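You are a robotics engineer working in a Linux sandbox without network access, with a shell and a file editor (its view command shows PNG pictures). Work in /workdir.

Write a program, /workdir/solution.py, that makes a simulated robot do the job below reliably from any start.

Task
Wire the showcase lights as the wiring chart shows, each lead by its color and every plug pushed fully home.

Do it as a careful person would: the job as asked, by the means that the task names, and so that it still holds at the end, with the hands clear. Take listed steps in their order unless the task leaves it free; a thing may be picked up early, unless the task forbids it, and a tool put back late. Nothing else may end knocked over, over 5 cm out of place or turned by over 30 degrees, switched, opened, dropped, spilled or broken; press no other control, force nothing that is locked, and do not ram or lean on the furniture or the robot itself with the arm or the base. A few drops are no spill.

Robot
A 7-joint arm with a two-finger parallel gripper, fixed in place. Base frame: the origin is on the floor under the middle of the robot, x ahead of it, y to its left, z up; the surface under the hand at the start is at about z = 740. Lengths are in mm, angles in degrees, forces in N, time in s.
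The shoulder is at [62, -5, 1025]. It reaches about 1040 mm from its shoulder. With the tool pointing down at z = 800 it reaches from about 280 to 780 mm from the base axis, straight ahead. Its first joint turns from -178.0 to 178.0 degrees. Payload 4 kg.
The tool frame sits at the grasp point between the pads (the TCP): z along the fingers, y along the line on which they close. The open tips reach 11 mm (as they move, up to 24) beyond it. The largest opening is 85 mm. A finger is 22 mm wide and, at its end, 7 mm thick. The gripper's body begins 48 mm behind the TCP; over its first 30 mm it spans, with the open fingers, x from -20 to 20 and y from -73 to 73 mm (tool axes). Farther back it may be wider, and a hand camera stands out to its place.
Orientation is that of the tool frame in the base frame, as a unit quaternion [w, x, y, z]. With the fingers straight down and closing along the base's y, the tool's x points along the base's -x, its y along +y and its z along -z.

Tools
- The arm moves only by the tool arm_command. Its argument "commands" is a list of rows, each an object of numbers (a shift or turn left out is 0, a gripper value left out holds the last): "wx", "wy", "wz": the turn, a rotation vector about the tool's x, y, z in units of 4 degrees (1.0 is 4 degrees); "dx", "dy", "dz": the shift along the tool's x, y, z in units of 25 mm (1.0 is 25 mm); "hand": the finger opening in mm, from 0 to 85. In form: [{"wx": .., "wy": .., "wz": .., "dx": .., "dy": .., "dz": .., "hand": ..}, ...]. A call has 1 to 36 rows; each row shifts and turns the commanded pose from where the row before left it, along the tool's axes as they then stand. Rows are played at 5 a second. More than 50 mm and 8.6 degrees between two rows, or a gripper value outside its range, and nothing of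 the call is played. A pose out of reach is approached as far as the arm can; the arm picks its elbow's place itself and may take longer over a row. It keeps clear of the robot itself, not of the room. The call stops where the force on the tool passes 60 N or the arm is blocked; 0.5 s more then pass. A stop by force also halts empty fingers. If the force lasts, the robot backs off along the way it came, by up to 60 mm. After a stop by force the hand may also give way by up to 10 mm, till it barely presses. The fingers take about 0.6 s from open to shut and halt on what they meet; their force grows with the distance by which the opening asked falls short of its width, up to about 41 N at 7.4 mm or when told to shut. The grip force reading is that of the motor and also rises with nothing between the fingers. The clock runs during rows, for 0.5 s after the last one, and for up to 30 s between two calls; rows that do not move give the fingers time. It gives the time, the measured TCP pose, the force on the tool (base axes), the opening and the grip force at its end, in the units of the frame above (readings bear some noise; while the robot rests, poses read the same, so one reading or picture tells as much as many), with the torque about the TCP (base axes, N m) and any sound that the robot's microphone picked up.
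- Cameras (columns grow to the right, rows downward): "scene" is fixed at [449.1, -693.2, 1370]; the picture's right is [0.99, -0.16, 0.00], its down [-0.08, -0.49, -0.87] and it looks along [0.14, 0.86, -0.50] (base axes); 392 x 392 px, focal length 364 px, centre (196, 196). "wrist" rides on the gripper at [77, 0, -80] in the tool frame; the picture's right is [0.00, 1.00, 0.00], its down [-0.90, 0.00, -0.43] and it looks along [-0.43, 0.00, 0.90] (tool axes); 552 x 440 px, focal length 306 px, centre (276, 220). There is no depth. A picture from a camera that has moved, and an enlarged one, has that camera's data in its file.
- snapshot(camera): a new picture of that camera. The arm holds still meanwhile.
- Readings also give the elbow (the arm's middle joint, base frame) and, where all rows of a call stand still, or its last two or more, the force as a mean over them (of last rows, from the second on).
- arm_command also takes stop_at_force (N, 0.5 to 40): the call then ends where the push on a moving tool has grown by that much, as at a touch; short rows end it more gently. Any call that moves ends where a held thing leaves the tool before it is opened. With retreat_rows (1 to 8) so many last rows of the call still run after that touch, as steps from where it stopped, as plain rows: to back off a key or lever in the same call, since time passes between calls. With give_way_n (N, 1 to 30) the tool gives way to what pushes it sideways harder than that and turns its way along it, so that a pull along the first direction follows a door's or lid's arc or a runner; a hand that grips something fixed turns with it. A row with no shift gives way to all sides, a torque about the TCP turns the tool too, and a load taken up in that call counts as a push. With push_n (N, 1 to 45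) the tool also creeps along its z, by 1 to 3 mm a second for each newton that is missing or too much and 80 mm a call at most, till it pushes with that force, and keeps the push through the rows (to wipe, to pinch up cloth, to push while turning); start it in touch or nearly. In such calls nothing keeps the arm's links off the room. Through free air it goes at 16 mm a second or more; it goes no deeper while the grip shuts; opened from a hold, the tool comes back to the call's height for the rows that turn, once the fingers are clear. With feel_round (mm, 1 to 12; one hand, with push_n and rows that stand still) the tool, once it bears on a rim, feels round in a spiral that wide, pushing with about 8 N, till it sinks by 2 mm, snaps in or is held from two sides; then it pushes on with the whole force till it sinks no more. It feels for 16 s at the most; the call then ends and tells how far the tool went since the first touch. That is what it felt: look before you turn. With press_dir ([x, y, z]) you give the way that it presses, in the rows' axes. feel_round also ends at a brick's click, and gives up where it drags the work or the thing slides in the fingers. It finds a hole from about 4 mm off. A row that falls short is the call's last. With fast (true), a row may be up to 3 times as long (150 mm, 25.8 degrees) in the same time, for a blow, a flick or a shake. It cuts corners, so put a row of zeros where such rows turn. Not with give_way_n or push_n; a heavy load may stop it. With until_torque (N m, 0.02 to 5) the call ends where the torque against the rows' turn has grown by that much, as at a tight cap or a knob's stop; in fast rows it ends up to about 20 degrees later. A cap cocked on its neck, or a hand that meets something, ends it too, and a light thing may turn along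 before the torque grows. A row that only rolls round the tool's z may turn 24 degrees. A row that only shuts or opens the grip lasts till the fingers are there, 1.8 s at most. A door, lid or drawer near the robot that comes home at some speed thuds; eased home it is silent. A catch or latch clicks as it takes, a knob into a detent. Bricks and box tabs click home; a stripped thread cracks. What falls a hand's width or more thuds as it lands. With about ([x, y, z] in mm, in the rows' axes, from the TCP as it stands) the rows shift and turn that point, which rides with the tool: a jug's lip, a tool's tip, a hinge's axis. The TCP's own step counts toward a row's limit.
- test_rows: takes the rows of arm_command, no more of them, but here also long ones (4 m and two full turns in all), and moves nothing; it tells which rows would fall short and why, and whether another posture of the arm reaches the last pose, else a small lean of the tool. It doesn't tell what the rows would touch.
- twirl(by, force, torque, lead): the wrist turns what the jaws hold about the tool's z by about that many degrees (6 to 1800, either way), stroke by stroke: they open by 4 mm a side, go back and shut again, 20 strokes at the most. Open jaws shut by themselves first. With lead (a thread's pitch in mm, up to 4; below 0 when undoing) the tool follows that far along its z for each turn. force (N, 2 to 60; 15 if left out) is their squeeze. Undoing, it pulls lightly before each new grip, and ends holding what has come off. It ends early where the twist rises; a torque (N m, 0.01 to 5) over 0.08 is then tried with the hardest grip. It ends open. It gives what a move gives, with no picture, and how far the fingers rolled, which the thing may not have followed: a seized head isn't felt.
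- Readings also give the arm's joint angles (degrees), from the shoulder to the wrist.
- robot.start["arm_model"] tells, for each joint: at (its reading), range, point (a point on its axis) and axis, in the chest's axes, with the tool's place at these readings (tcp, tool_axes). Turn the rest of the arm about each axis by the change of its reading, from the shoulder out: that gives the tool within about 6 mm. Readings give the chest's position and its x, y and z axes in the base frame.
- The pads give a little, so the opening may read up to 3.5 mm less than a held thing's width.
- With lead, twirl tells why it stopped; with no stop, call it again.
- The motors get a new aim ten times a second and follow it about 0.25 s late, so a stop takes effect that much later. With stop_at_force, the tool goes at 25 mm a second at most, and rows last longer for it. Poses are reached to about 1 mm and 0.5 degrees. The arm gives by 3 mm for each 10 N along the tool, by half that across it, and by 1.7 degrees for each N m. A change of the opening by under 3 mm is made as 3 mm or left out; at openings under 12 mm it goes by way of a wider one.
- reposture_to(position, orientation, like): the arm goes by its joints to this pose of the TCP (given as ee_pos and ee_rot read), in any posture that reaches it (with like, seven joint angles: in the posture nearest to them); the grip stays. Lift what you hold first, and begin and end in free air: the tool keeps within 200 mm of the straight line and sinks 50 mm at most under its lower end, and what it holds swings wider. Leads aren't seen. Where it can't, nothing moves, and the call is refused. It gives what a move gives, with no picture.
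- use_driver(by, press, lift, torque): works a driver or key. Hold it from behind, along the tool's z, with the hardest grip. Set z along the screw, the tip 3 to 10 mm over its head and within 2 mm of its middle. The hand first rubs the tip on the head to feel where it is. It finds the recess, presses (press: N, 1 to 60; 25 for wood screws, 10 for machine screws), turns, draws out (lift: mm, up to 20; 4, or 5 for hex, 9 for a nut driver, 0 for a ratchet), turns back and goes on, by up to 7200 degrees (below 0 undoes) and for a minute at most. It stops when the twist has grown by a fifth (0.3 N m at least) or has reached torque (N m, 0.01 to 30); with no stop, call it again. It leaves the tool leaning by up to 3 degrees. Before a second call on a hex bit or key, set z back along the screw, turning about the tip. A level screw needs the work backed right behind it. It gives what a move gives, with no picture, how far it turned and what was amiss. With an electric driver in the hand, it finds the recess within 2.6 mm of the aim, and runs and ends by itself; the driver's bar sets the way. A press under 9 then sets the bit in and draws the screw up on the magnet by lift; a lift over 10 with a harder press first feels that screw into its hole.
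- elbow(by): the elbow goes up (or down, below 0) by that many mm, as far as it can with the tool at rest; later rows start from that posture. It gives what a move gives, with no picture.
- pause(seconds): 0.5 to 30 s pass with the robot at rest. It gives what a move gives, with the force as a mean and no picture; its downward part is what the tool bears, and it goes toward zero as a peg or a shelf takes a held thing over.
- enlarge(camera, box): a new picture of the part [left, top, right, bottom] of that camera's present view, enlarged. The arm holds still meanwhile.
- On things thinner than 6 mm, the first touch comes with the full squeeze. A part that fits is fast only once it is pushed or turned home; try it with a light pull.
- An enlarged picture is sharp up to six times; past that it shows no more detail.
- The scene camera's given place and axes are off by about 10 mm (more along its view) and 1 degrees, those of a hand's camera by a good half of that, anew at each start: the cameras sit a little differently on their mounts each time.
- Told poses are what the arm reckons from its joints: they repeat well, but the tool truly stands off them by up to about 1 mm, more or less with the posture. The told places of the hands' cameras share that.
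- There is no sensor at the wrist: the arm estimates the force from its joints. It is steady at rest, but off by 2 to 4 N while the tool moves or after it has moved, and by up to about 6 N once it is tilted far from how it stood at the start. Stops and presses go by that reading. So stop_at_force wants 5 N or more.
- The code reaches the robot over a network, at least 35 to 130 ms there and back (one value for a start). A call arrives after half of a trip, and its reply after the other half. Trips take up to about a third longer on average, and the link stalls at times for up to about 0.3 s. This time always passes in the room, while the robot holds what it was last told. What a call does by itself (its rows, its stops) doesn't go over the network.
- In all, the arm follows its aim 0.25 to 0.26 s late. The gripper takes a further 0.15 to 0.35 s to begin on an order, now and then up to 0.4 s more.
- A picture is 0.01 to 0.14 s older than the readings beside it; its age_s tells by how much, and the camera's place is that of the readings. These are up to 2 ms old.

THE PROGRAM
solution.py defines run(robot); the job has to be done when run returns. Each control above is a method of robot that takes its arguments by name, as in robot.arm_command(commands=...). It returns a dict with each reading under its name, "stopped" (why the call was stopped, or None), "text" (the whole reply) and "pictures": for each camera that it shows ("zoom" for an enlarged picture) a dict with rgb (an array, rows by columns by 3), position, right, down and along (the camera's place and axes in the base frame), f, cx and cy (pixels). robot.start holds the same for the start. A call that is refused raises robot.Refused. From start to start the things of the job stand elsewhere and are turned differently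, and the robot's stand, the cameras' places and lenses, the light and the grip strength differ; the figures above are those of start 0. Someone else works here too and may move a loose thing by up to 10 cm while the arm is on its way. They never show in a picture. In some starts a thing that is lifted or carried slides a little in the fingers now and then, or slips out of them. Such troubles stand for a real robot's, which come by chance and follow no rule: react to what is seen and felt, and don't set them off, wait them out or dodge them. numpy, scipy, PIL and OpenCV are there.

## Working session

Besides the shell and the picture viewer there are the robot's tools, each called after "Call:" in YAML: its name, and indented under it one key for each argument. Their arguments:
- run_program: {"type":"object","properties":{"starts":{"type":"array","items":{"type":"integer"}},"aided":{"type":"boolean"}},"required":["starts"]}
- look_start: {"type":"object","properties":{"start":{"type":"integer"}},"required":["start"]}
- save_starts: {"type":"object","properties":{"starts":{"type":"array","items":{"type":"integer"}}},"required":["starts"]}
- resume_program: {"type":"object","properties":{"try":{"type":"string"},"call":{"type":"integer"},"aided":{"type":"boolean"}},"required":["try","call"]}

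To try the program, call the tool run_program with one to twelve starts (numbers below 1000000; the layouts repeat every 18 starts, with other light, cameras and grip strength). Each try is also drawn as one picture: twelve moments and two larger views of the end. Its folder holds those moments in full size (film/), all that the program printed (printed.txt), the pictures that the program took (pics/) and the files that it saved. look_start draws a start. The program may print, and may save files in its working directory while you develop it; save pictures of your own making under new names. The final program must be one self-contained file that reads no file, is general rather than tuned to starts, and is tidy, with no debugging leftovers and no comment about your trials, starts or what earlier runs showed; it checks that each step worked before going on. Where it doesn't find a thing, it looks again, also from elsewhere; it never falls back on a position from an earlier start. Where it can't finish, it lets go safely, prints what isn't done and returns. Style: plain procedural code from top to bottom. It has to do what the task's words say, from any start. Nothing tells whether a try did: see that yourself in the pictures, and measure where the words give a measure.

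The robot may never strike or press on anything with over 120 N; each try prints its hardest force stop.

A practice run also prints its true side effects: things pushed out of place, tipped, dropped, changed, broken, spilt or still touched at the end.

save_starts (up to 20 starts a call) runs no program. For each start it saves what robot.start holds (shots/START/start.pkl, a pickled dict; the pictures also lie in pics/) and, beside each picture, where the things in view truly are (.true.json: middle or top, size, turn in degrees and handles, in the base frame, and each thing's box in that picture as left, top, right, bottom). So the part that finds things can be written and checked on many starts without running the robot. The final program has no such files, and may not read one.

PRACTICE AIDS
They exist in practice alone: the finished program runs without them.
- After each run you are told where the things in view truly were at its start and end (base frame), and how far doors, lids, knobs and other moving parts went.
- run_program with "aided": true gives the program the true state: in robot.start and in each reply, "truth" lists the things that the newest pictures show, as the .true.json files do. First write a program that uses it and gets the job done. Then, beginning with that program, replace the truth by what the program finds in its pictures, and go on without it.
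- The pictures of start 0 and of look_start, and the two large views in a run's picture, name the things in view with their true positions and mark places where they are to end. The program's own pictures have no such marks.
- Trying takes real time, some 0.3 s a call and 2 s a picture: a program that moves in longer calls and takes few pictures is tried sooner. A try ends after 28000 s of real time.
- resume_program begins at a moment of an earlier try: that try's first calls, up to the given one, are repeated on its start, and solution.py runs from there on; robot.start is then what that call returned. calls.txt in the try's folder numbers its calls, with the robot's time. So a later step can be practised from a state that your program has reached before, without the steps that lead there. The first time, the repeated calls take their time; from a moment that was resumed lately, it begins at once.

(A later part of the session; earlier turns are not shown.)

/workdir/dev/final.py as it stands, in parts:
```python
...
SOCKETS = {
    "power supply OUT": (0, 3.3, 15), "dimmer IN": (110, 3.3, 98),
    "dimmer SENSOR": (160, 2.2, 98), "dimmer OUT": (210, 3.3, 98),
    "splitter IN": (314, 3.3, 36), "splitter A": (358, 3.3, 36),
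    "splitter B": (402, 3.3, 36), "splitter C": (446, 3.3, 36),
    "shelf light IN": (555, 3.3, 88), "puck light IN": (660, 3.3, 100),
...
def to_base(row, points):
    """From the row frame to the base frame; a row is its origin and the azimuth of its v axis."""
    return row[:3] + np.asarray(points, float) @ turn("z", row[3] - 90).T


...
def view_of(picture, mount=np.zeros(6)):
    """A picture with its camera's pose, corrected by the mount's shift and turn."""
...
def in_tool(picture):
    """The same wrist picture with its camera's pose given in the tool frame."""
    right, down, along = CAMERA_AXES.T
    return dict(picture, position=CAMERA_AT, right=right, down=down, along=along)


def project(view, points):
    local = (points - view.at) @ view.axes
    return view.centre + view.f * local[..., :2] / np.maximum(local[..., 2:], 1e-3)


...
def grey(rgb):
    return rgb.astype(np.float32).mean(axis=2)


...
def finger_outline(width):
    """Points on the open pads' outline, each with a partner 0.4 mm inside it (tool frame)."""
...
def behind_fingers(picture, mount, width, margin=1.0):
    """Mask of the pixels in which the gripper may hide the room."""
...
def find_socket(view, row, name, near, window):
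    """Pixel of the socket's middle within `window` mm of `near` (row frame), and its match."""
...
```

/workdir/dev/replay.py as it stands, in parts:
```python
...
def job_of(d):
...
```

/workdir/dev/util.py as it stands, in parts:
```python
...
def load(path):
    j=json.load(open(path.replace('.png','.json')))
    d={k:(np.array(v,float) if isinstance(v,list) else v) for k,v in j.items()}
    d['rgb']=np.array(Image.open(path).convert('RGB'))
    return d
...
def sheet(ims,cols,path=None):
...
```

View /workdir/view/a.png

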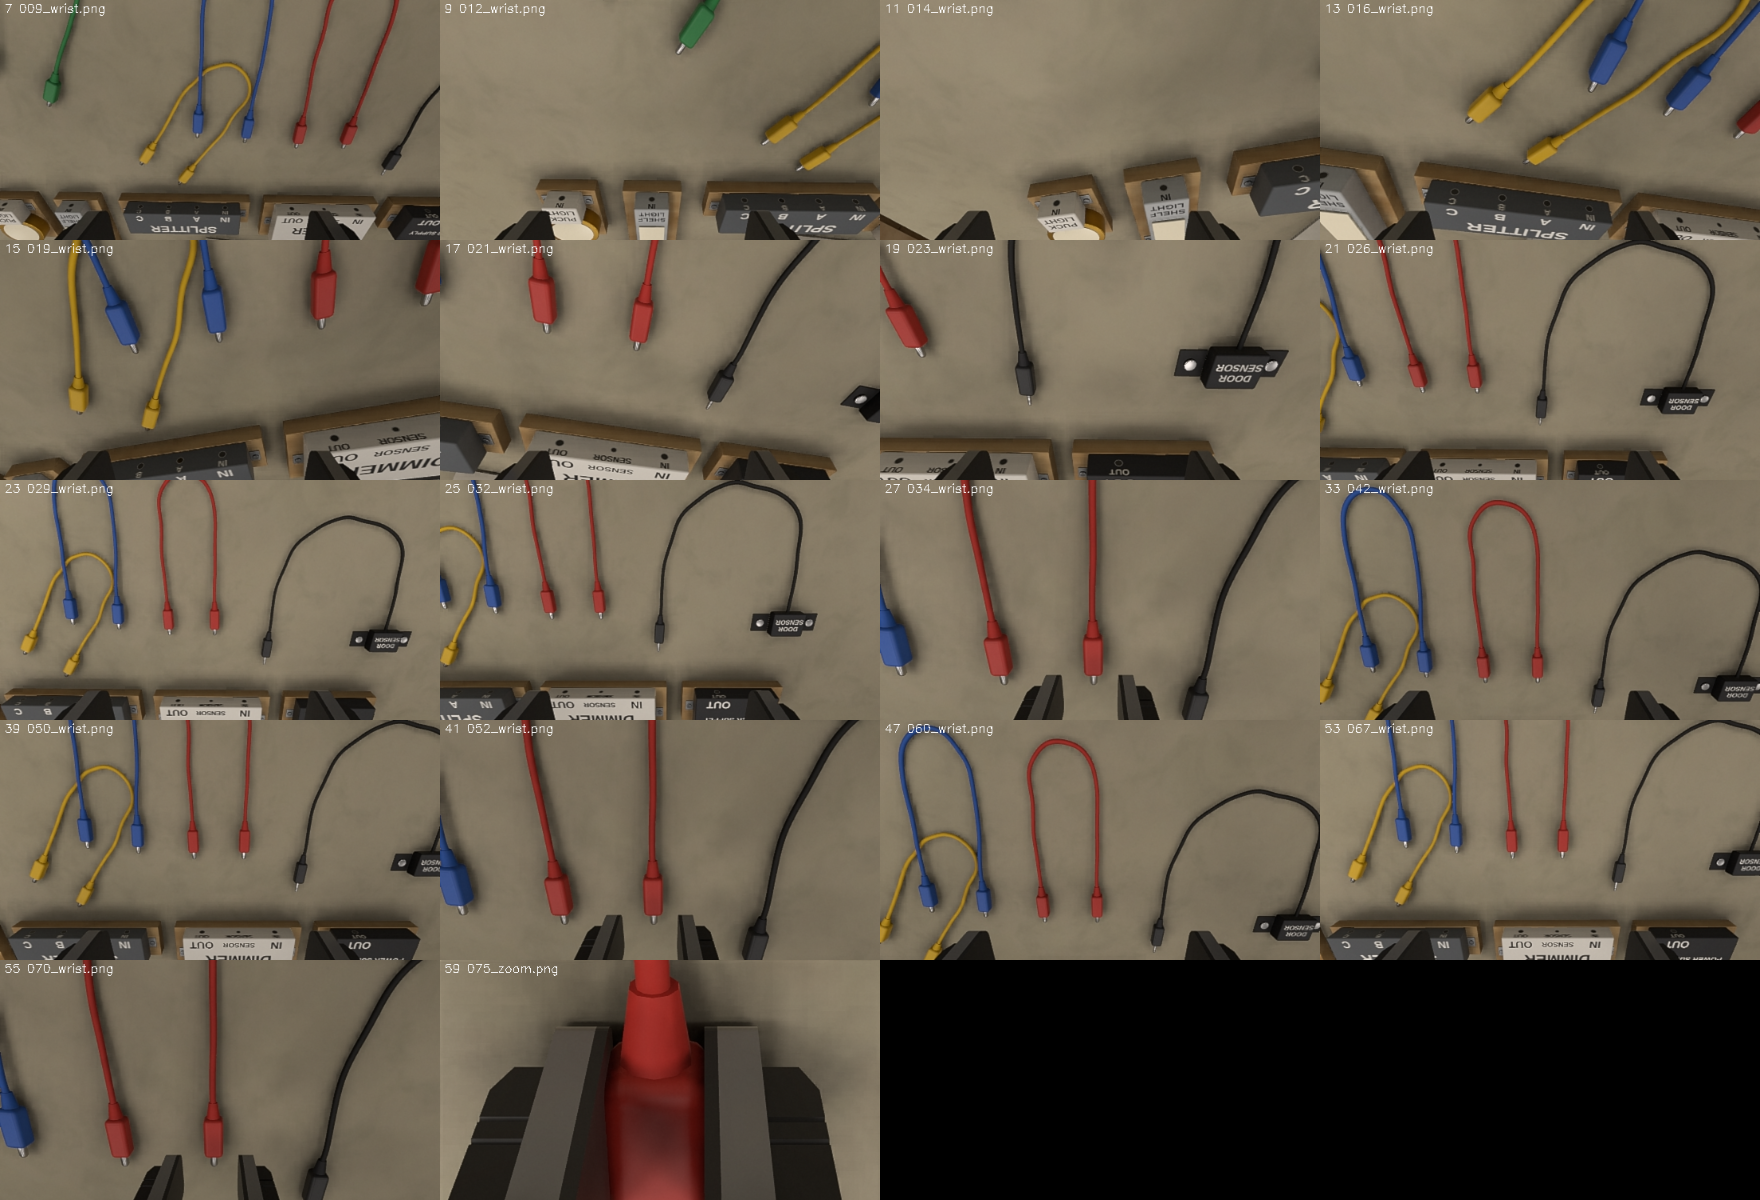

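```bash
cd /workdir/dev && cat > t22.py <<'E'
from replay import *
import builtins
m.print=builtins.print
d='031_start3013'
if os.path.exists(f'/workdir/runs/{d}/job.pkl'): os.remove(f'/workdir/runs/{d}/job.pkl')
job,P=job_of(d); print(job.row,job.mount)
print({k:v.round(1).tolist() for k,v in job.sockets.items()})
print([ (load(P[k])['f'],load(P[k])['cx'],load(P[k])['cy']) for k in list(P)[:1]])
for k in list(P)[:8]: print(k,load(P[k])['position'],load(P[k]).get('age_s'))
E
python3 t22.py; grep -h "\] fit " ../runs/027_*/log.txt ../runs/030_*/log.txt | cut -c1-150
```

```text
coarse [477.8 405.2 772.3  46. ] [483.5 401.  772.3  45. ] 0.46 [4.67 7.92 9.08 0.   0.   0.  ] 0.51
fit [492.8  408.05 766.59  45.05] [ 6.08  6.75  9.59 -0.7  -0.67  0.11] [2, 2, 3, 1, 3, 3, 3, 2, 2, 2] [23.   23.    0.05  0.3 ] 0
dev [0.4 0.7 0.6] dist 899.0
[492.79803791 408.04823124 766.58877054  45.04729729] [ 6.08        6.75        9.59       -0.69578452 -0.67301516  0.1070748 ]
{'power supply OUT': [-0.1, 0.1, 0.1], 'dimmer IN': [110.3, 0.1, 0.0], 'dimmer SENSOR': [160.3, -0.7, 0.6], 'dimmer OUT': [209.8, 0.0, 0.1], 'splitter IN': [314.0, 0.6, -0.3], 'splitter A': [358.1, 0.4, -0.1], 'splitter B': [402.2, 0.1, -0.1], 'splitter C': [446.0, -0.5, 0.2], 'shelf light IN': [554.6, -0.1, -0.2], 'puck light IN': [659.6, -0.0, -0.3]}
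[(305.8, 276.0, 220.0)]
7 [ 513.   -32.9 1026.4] 0.037
9 [ 717.1 -151.9  945.7] 0.023
11 [ 750.6 -135.8  897.8] 0.029
13 [641.5 -32.9 898. ] 0.014
15 [536.8  74.  906.1] 0.032
17 [464.5 144.3 907.2] 0.04
19 [368.6 250.8 914.7] 0.034
21 [371.5 165.2 994.3] 0.041
[21] fit [351.82 481.96 773.67  45.4 ] [-3.83  6.33  0.33 -0.8  -0.11 -0.38] [2, 3, 2, 0, 3, 3, 3, 2, 2, 1] [21.   21.    0.04  0.14] 53.0
[21] fit [426.33 411.35 771.74  45.07] [ 2.    3.84 -0.67 -0.13 -0.13 -0.3 ] [1, 4, 5, 4, 3, 3, 2, 3, 3, 2] [30.   30.    0.04  0.15] 54.1
[21] fit [540.07  41.47 771.32   0.11] [ 1.42  0.33  6.16 -0.18  0.24  0.49] [1, 4, 4, 5, 3, 4, 4, 3, 4, 2] [34.   34.    0.04  0.15] 38.8
[21] fit [424.67 482.04 772.14  45.05] [ 1.5  -6.34 -0.92 -0.1   0.51  0.3 ] [2, 4, 6, 5, 5, 4, 4, 4, 3, 2] [39.   39.    0.03  0.13] 40.8
[21] fit [461.57 376.77 772.2   44.99] [-1.33 -1.58  2.17  0.37  0.2   0.1 ] [3, 4, 4, 5, 4, 4, 4, 4, 3, 2] [37.   37.    0.03  0.07] 51.4
[21] fit [ 59.94 541.03 772.92  89.97] [ 3.17 -3.42  2.08  0.07  0.45 -0.25] [2, 4, 5, 5, 4, 4, 3, 3, 3, 2] [35.   35.    0.04  0.08] 50.6
[21] fit [460.08 446.97 771.66  45.05] [-6.67 -1.67 10.08 -0.06 -0.03 -0.13] [1, 4, 3, 3, 4, 3, 3, 3, 4, 3] [31.   31.    0.03  0.13] 53.1
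[21] fit [427.96 412.36 773.12  44.81] [-2.83  5.08  1.5   0.44 -0.13 -0.4 ] [1, 2, 2, 2, 3, 4, 4, 2, 3, 2] [25.   25.    0.04  0.12] 54.0
[21] fit [425.38 482.57 771.91  45.01] [ 1.08  0.34  4.83  0.12  0.03 -0.03] [1, 4, 5, 4, 3, 4, 3, 3, 3, 2] [32.   32.    0.03  0.12] 51.6
[21] fit [355.36 481.92 772.05  45.04] [-5.17  2.34 -5.17  0.85  0.04  0.06] [3, 4, 5, 5, 4, 4, 3, 3, 3, 2] [36.   36.    0.03  0.07] 52.9
[21] fit [426.21 411.36 771.44  45.04] [ 3.75  2.08 -3.25  0.16  0.02 -0.53] [1, 3, 4, 3, 4, 4, 3, 3, 4, 2] [31.   31.    0.05  0.11] 51.7
[21] fit [496.76 411.66 772.74  44.87] [-3.5   2.17  5.33 -0.17 -0.41 -0.08] [1, 3, 3, 3, 3, 3, 3, 2, 4, 3] [28.   28.    0.03  0.05] 52.4
[21] fit [ 58.77 541.12 771.58  90.1 ] [-0.16  1.83  5.75  0.67 -0.41 -0.59] [1, 4, 3, 4, 3, 4, 4, 3, 3, 2] [31.   31.    0.04  0.15] 51.9
[21] fit [462.71 446.37 772.75  44.86] [-0.67  2.66 -3.66  0.21  0.32 -0.06] [2, 4, 5, 3, 3, 4, 3, 4, 3, 2] [33.   33.    0.04  0.1 ] 39.8
[21] fit [424.63 481.74 771.95  45.08] [ 4.17 -2.67 -8.   -0.1  -0.09 -0.27] [2, 4, 5, 4, 3, 4, 3, 3, 4, 2] [34.  34.   0.1  0.3] 51.9
[21] fit [425.83 482.18 773.01  45.  ] [-6.25 -1.5   2.17  0.27  0.24 -0.12] [2, 4, 4, 4, 3, 4, 2, 3, 4, 2] [32.   32.    0.04  0.13] 52.9
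```

```bash
cd /workdir/dev && cat > t23.py <<'E'
from replay import *
ims=[]
for d in sys.argv[1:]:
    job,P=job_of(d)
    pictures=[load(P[k]) for k in list(P)[:8]]
    br=np.max([m.grey(p['rgb']) for p in pictures],axis=0)
    v=m.view_of(m.in_tool(pictures[0]),job.mount)
    pts,_=m.finger_outline(85.)
    S=3
    im=cv2.resize(np.repeat(np.clip(br*1.4,0,255).astype(np.uint8)[...,None],3,2),None,fx=S,fy=S,interpolation=cv2.INTER_CUBIC)
    for x,y in m.project(v,pts)*S: cv2.circle(im,(int(x),int(y)),1,(255,0,0),-1)
    ims.append(im[180*S:380*S]); print(d,job.mount.round(2))
sheet(ims,1,'/workdir/view/a.png')
E
python3 t23.py 031_start3013 027_start1018
```

```text
031_start3013 [ 6.08  6.75  9.59 -0.7  -0.67  0.11]
027_start1018 [-6.67 -1.67 10.08 -0.06 -0.03 -0.13]
```

View /workdir/view/a.png

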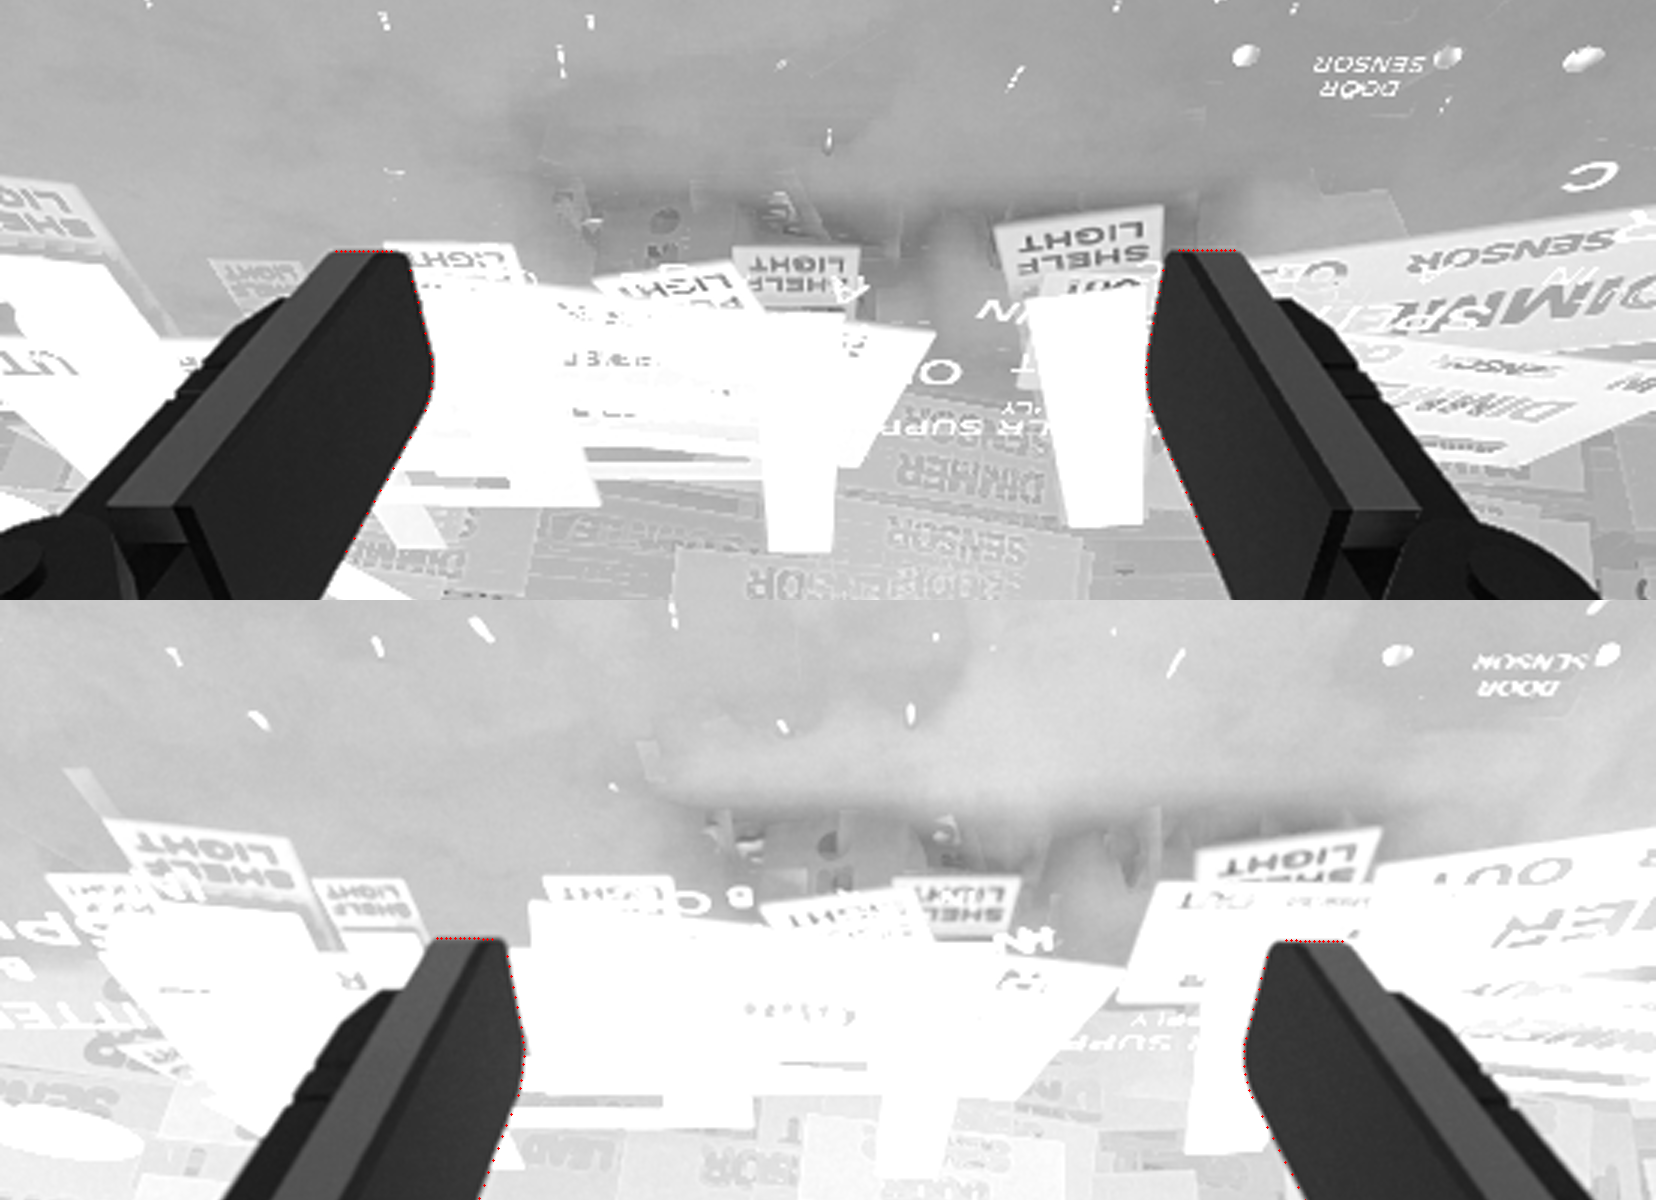

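```bash
cd /workdir/dev && cat > t24.py <<'E'
from replay import *
from scipy.optimize import least_squares
d='031_start3013'
job,P=job_of(d)
pictures=[load(P[k]) for k in list(P)[:8]]
names=list(m.SOCKETS); nominal=np.array([[m.SOCKETS[n][0],0.,0] for n in names])
hidden=m.behind_fingers(pictures[0],job.mount,85,margin=3)
true=np.array([496.3,411.4,772.0,45.0])
ims=[]
for k,p in enumerate(pictures):
    v=m.view_of(p,job.mount); im=cv2.resize(p['rgb'],None,fx=1.7,fy=1.7,interpolation=cv2.INTER_CUBIC); out=[]
    for s,n in enumerate(names):
        pr=m.project(v,m.to_base(job.row,job.sockets[n])); x,y=pr.astype(int)
        pt=m.project(v,m.to_base(true,nominal[s]))
        cv2.circle(im,tuple((pt*1.7).astype(int).tolist()),2,(0,255,0),-1)
        cv2.circle(im,tuple((pr*1.7).astype(int).tolist()),2,(255,0,0),-1)
        if 25<x<527 and 25<y<415 and not hidden[y+8,x]:
            px,mt=m.find_socket(v,job.row,n,job.sockets[n],3)
            out.append((s,round(mt,2),None if px is None else (px-pr).round(1).tolist()))
    print(k,out); ims.append(im[300:560])
sheet(ims,2,'/workdir/view/a.png')
E
python3 t24.py
```

```text
0 [(4, 0.88, [0.0, 0.2]), (5, 0.82, [-0.1, 0.3]), (6, 0.84, [-0.2, 0.2])]
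1 [(8, 0.99, [-0.1, -0.1]), (9, 0.99, [-0.3, -0.2])]
2 [(7, 0.87, [0.7, -0.3]), (8, 0.99, [0.6, -0.2]), (9, 0.99, [0.6, -0.2])]
3 [(4, 0.86, [-0.6, -0.1]), (5, 0.91, [-0.5, -0.2]), (6, 0.93, [-0.5, -0.2]), (7, 0.91, [-0.6, -0.2])]
4 [(2, 0.98, [2.0, -0.2]), (3, 0.99, [1.8, -0.2]), (4, 0.91, [1.5, -0.2]), (5, 0.8, [1.4, -0.1]), (6, 0.87, [1.3, -0.0])]
5 [(1, 0.99, [-0.6, -0.1]), (2, 0.99, [-0.7, -0.2])]
6 [(0, 0.95, [-0.1, -0.3])]
7 [(0, 0.94, [0.1, 0.3]), (1, 0.99, [0.1, 0.1]), (2, 0.99, [0.0, 0.2])]
```

View /workdir/view/a.png

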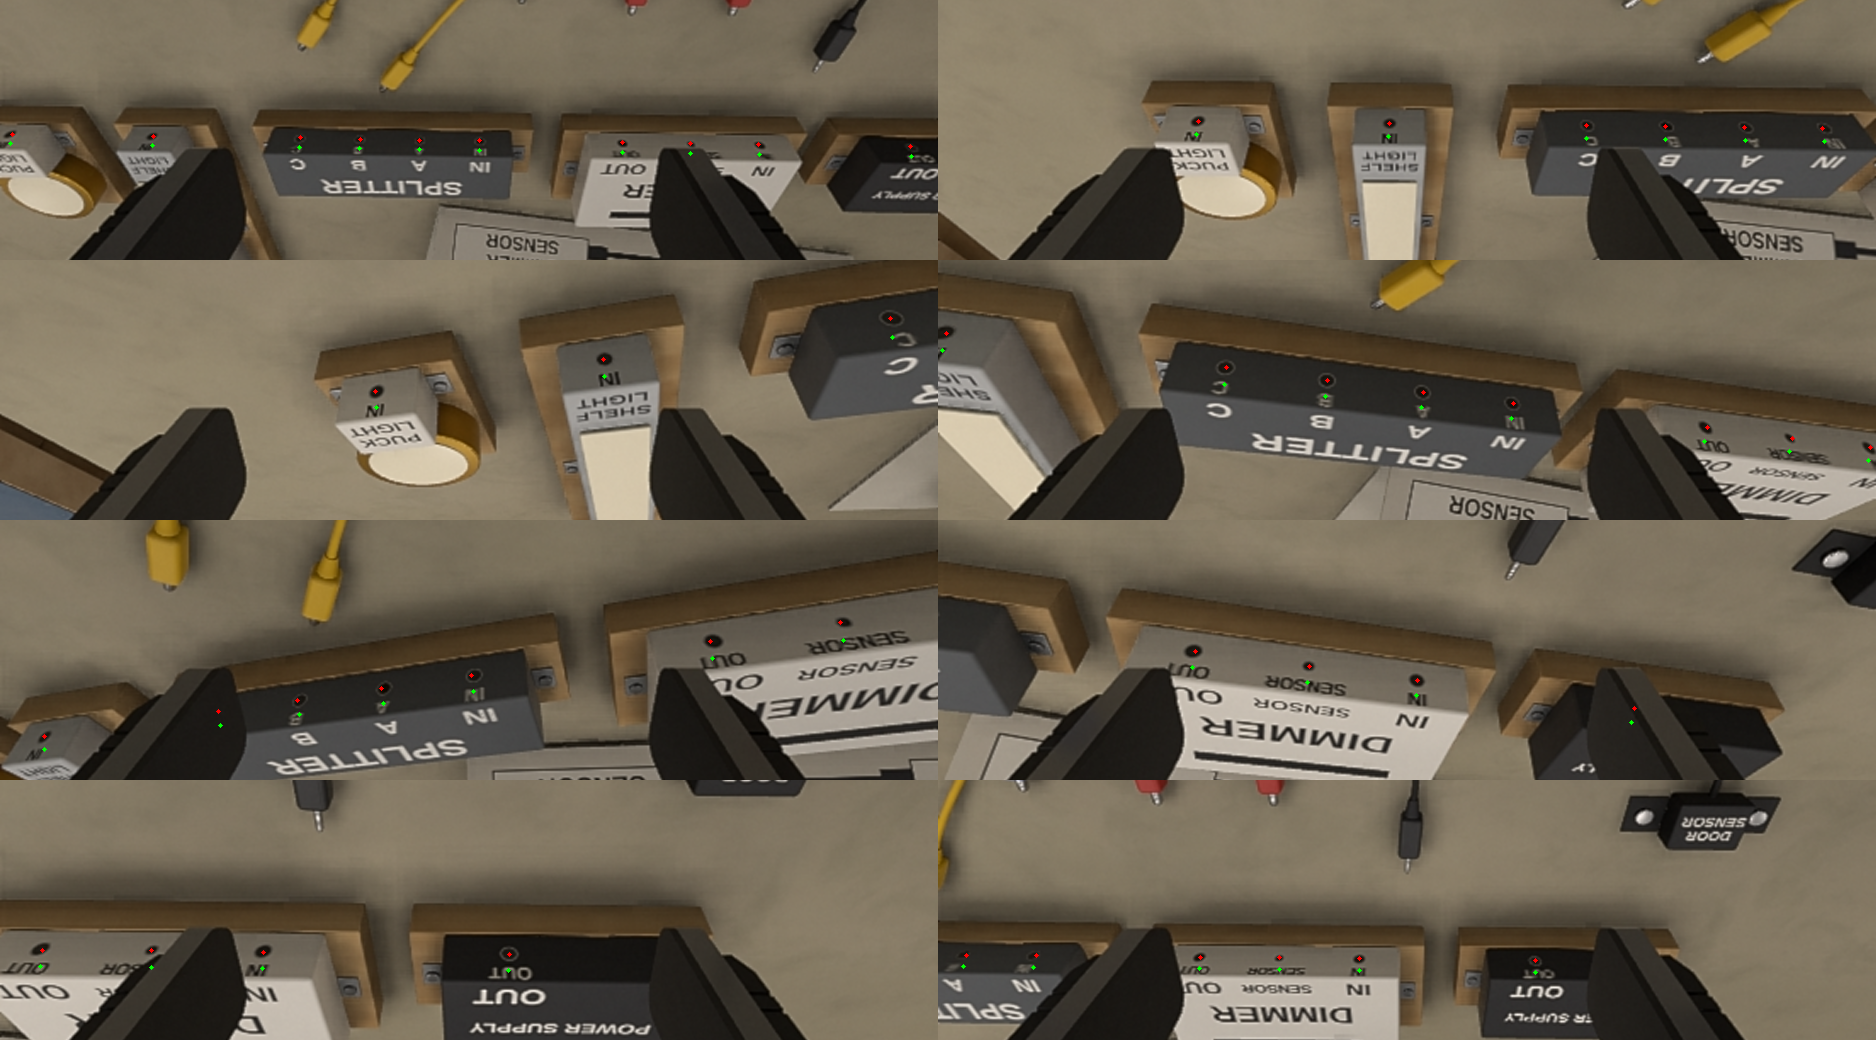

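Call:
save_starts:
  starts: [3013,1011,212,3012,3014]

```text
shots/3013: start.pkl, pics/000_scene.true.json, pics/000_wrist.true.json
shots/1011: start.pkl, pics/000_scene.true.json, pics/000_wrist.true.json
shots/212: start.pkl, pics/000_scene.true.json, pics/000_wrist.true.json
shots/3012: start.pkl, pics/000_scene.true.json, pics/000_wrist.true.json
shots/3014: start.pkl, pics/000_scene.true.json, pics/000_wrist.true.json
```

```bash
cd /workdir && cat > dev/t25.py <<'E'
import pickle,glob,numpy as np
from scipy.spatial.transform import Rotation
np.set_printoptions(suppress=True,linewidth=200)
def rel(pos,q,p):
    w,x,y,z=q; R=Rotation.from_quat([x,y,z,w]).as_matrix()
    A=R.T@np.column_stack([p['right'],p['down'],p['along']])
    N=np.array([[0, -0.9027, -0.4303], [1, 0, 0], [0, -0.4303, 0.9027]])
    return (R.T@(np.array(p['position'])-pos)).round(1),Rotation.from_matrix(N.T@A).as_rotvec(degrees=True).round(2)
for f in sorted(glob.glob('shots/*/start.pkl'),key=lambda f:int(f.split('/')[1])):
    s=pickle.load(open(f,'rb')); p=s['pictures']['wrist']
    print(f.split('/')[1],*rel(s['ee_pos'],s['ee_rot'],p),p['f'],p['cx'],p['cy'],p['rgb'].shape,s['width'])
E
python3 dev/t25.py
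```

```text
0 [ 77.4   0.3 -81.6] [0.02 0.01 0.13] 305.8 276.0 220.0 (440, 552, 3) 85.2
1 [ 75.9  -0.1 -82. ] [0.01 0.06 0.04] 305.8 276.0 220.0 (440, 552, 3) 85.2
2 [ 77.   -0.8 -81.9] [-0.01 -0.02  0.03] 305.8 276.0 220.0 (440, 552, 3) 85.2
3 [ 76.6   0.3 -81.3] [-0.08 -0.01 -0.03] 305.8 276.0 220.0 (440, 552, 3) 85.1
4 [ 76.1  -0.3 -81.8] [ 0.02  0.01 -0.04] 305.8 276.0 220.0 (440, 552, 3) 85.1
5 [ 77.6   0.7 -81.9] [0.   0.03 0.18] 305.8 276.0 220.0 (440, 552, 3) 85.3
6 [ 77.4   0.8 -81.5] [ 0.02 -0.1   0.05] 305.8 276.0 220.0 (440, 552, 3) 85.3
7 [ 76.1   0.4 -81.7] [ 0.02 -0.    0.07] 305.8 276.0 220.0 (440, 552, 3) 85.3
8 [ 77.2   0.9 -81.5] [-0.02 -0.09  0.1 ] 305.8 276.0 220.0 (440, 552, 3) 85.2
9 [ 76.9   0.5 -82. ] [0.01 0.04 0.  ] 305.8 276.0 220.0 (440, 552, 3) 85.0
10 [ 76.6   0.5 -81.5] [ 0.02 -0.07  0.03] 305.8 276.0 220.0 (440, 552, 3) 85.2
11 [ 76.3   0.7 -81.5] [-0.05  0.04 -0.15] 305.8 276.0 220.0 (440, 552, 3) 85.1
12 [ 77.8   0.2 -81.7] [0.02 0.01 0.01] 305.8 276.0 220.0 (440, 552, 3) 85.1
13 [ 76.6  -0.6 -81.2] [-0.04 -0.09 -0.07] 305.8 276.0 220.0 (440, 552, 3) 85.3
14 [ 77.1   0.6 -81.3] [-0.04 -0.09 -0.03] 305.8 276.0 220.0 (440, 552, 3) 85.1
15 [ 77.5   0.4 -81.7] [-0.05 -0.02 -0.03] 305.8 276.0 220.0 (440, 552, 3) 85.1
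16 [ 76.1  -0.2 -81. ] [-0.07 -0.01 -0.03] 305.8 276.0 220.0 (440, 552, 3) 85.1
17 [ 76.2  -0.2 -81.4] [ 0.09  0.01 -0.07] 305.8 276.0 220.0 (440, 552, 3) 85.3
100 [ 76.2   0.  -81.6] [-0.03 -0.05 -0.12] 305.8 276.0 220.0 (440, 552, 3) 85.3
101 [ 77.3  -0.6 -81.8] [ 0.12 -0.02 -0.04] 305.8 276.0 220.0 (440, 552, 3) 85.3
102 [ 76.2   0.2 -81. ] [-0.03 -0.    0.02] 305.8 276.0 220.0 (440, 552, 3) 85.1
103 [ 76.6  -0.6 -81.3] [ 0.07 -0.06 -0.01] 305.8 276.0 220.0 (440, 552, 3) 85.0
104 [ 77.3  -0.6 -81.3] [ 0.09 -0.01 -0.03] 305.8 276.0 220.0 (440, 552, 3) 85.1
105 [ 77.6   0.5 -81.1] [-0.03 -0.01  0.02] 305.8 276.0 220.0 (440, 552, 3) 85.2
106 [ 77.6   0.4 -81.7] [-0.03  0.07 -0.03] 305.8 276.0 220.0 (440, 552, 3) 85.2
107 [ 77.1   0.5 -81.5] [0.05 0.04 0.11] 305.8 276.0 220.0 (440, 552, 3) 85.1
108 [ 76.3  -0.5 -81.4] [ 0.06  0.04 -0.07] 305.8 276.0 220.0 (440, 552, 3) 85.2
109 [ 77.6   0.7 -81.4] [-0.01 -0.02  0.03] 305.8 276.0 220.0 (440, 552, 3) 85.2
110 [ 76.9  -0.5 -81.8] [-0.03 -0.02 -0.02] 305.8 276.0 220.0 (440, 552, 3) 85.2
111 [ 76.4   0.7 -81.3] [-0.05 -0.01  0.01] 305.8 276.0 220.0 (440, 552, 3) 85.2
112 [ 77.8   0.5 -81.9] [ 0.11 -0.04  0.02] 305.8 276.0 220.0 (440, 552, 3) 85.3
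113 [ 76.4  -0.6 -81.3] [ 0.1   0.02 -0.03] 305.8 276.0 220.0 (440, 552, 3) 85.2
114 [ 76.3  -0.6 -81.7] [-0.07  0.07 -0.04] 305.8 276.0 220.0 (440, 552, 3) 85.1
115 [ 77.6   0.4 -81.8] [ 0.02 -0.04 -0.08] 305.8 276.0 220.0 (440, 552, 3) 85.3
116 [ 76.7  -0.6 -81.5] [ 0.05 -0.13  0.05] 305.8 276.0 220.0 (440, 552, 3) 85.2
117 [ 77.9  -0.2 -81.1] [-0.09  0.03 -0.08] 305.8 276.0 220.0 (440, 552, 3) 85.1
118 [ 76.4  -0.3 -81. ] [-0.05  0.07 -0.07] 305.8 276.0 220.0 (440, 552, 3) 85.0
119 [ 76.6   0.8 -81.7] [-0.06 -0.04 -0.02] 305.8 276.0 220.0 (440, 552, 3) 85.2
212 [ 77.3   0.5 -81.1] [0.01 0.05 0.01] 305.8 276.0 220.0 (440, 552, 3) 85.3
1011 [ 76.5  -0.2 -81.5] [ 0.2  -0.03 -0.06] 305.8 276.0 220.0 (440, 552, 3) 85.2
3012 [ 76.   -0.8 -79.6] [0.02 0.01 0.01] 305.8 276.0 220.0 (440, 552, 3) 85.1
3013 [ 84.7  -0.2 -77.9] [-0.05 -0.05  0.05] 305.8 276.0 220.0 (440, 552, 3) 85.2
3014 [ 77.6   0.7 -81.6] [-0.06 -0.01 -0.06] 305.8 276.0 220.0 (440, 552, 3) 85.2
```

```bash
cd /workdir; ls dev; wc -l dev/*.py solution.py; cat dev/ed.py; cat dev/t25.py
```

```text
__pycache__
calls.py
clean.py
e1.py
e2.py
e3.py
e4.py
e5.py
ed.py
final.py
final_v023.py
final_v028.py
final_v031.py
main.py
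main_v016.py
margins.pkl
mot.py
p1.py
p2.py
p3.py
p3_old.py
pic.py
pic2.py
replay.py
resume_case.py
rows.pkl
sm.py
solution_dev.py
solution_resume.py
solution_stress.py
t1.py
t10.py
t11.py
t12.py
t13.py
t14.py
t15.py
t16.py
t17.py
t18.py
t19.py
t2.py
t20.py
t21.py
t22.py
t23.py
t24.py
t25.py
t3.py
t4.py
t5.py
t6.py
t7.py
t8.py
t9.py
util.py
wrap.py
    14 dev/calls.py
    20 dev/clean.py
   333 dev/e1.py
    10 dev/e2.py
   109 dev/e3.py
    85 dev/e4.py
    43 dev/e5.py
    11 dev/ed.py
  1114 dev/final.py
  1105 dev/final_v023.py
  1110 dev/final_v028.py
  1114 dev/final_v031.py
  1184 dev/main.py
  1104 dev/main_v016.py
    32 dev/mot.py
   346 dev/p1.py
   263 dev/p2.py
   575 dev/p3.py
   347 dev/p3_old.py
    18 dev/pic.py
    12 dev/pic2.py
    24 dev/replay.py
    18 dev/resume_case.py
    19 dev/sm.py
     5 dev/solution_dev.py
    14 dev/solution_resume.py
    24 dev/solution_stress.py
    14 dev/t1.py
    17 dev/t10.py
    23 dev/t11.py
    18 dev/t12.py
    17 dev/t13.py
    20 dev/t14.py
    25 dev/t15.py
    21 dev/t16.py
    22 dev/t17.py
    18 dev/t18.py
     9 dev/t19.py
    14 dev/t2.py
    12 dev/t20.py
    35 dev/t21.py
     9 dev/t22.py
    13 dev/t23.py
    21 dev/t24.py
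    11 dev/t25.py
    54 dev/t3.py
    13 dev/t4.py
    20 dev/t5.py
    15 dev/t6.py
    25 dev/t7.py
    14 dev/t8.py
    29 dev/t9.py
    32 dev/util.py
    29 dev/wrap.py
  1114 solution.py
 10717 total
def rep(path, old, new, n=1):
    s=open(path).read()
    assert s.count(old)>=1, ('missing', old[:60])
    assert n!=1 or s.count(old)==1, ('multiple', old[:60])
    open(path,'w').write(s.replace(old,new))
def cut(path, start, end, new):
    s=open(path).read(); a=s.index(start); b=s.index(end,a)
    open(path,'w').write(s[:a]+new+s[b:])
def build():
    open('/workdir/dev/main.py','w').write(''.join(open(f'/workdir/dev/p{k}.py').read() for k in (1,2,3)))
P1,P2,P3=[f'/workdir/dev/p{k}.py' for k in (1,2,3)]
import pickle,glob,numpy as np
from scipy.spatial.transform import Rotation
np.set_printoptions(suppress=True,linewidth=200)
def rel(pos,q,p):
    w,x,y,z=q; R=Rotation.from_quat([x,y,z,w]).as_matrix()
    A=R.T@np.column_stack([p['right'],p['down'],p['along']])
    N=np.array([[0, -0.9027, -0.4303], [1, 0, 0], [0, -0.4303, 0.9027]])
    return (R.T@(np.array(p['position'])-pos)).round(1),Rotation.from_matrix(N.T@A).as_rotvec(degrees=True).round(2)
for f in sorted(glob.glob('shots/*/start.pkl'),key=lambda f:int(f.split('/')[1])):
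    s=pickle.load(open(f,'rb')); p=s['pictures']['wrist']
    print(f.split('/')[1],*rel(s['ee_pos'],s['ee_rot'],p),p['f'],p['cx'],p['cy'],p['rgb'].shape,s['width'])
```

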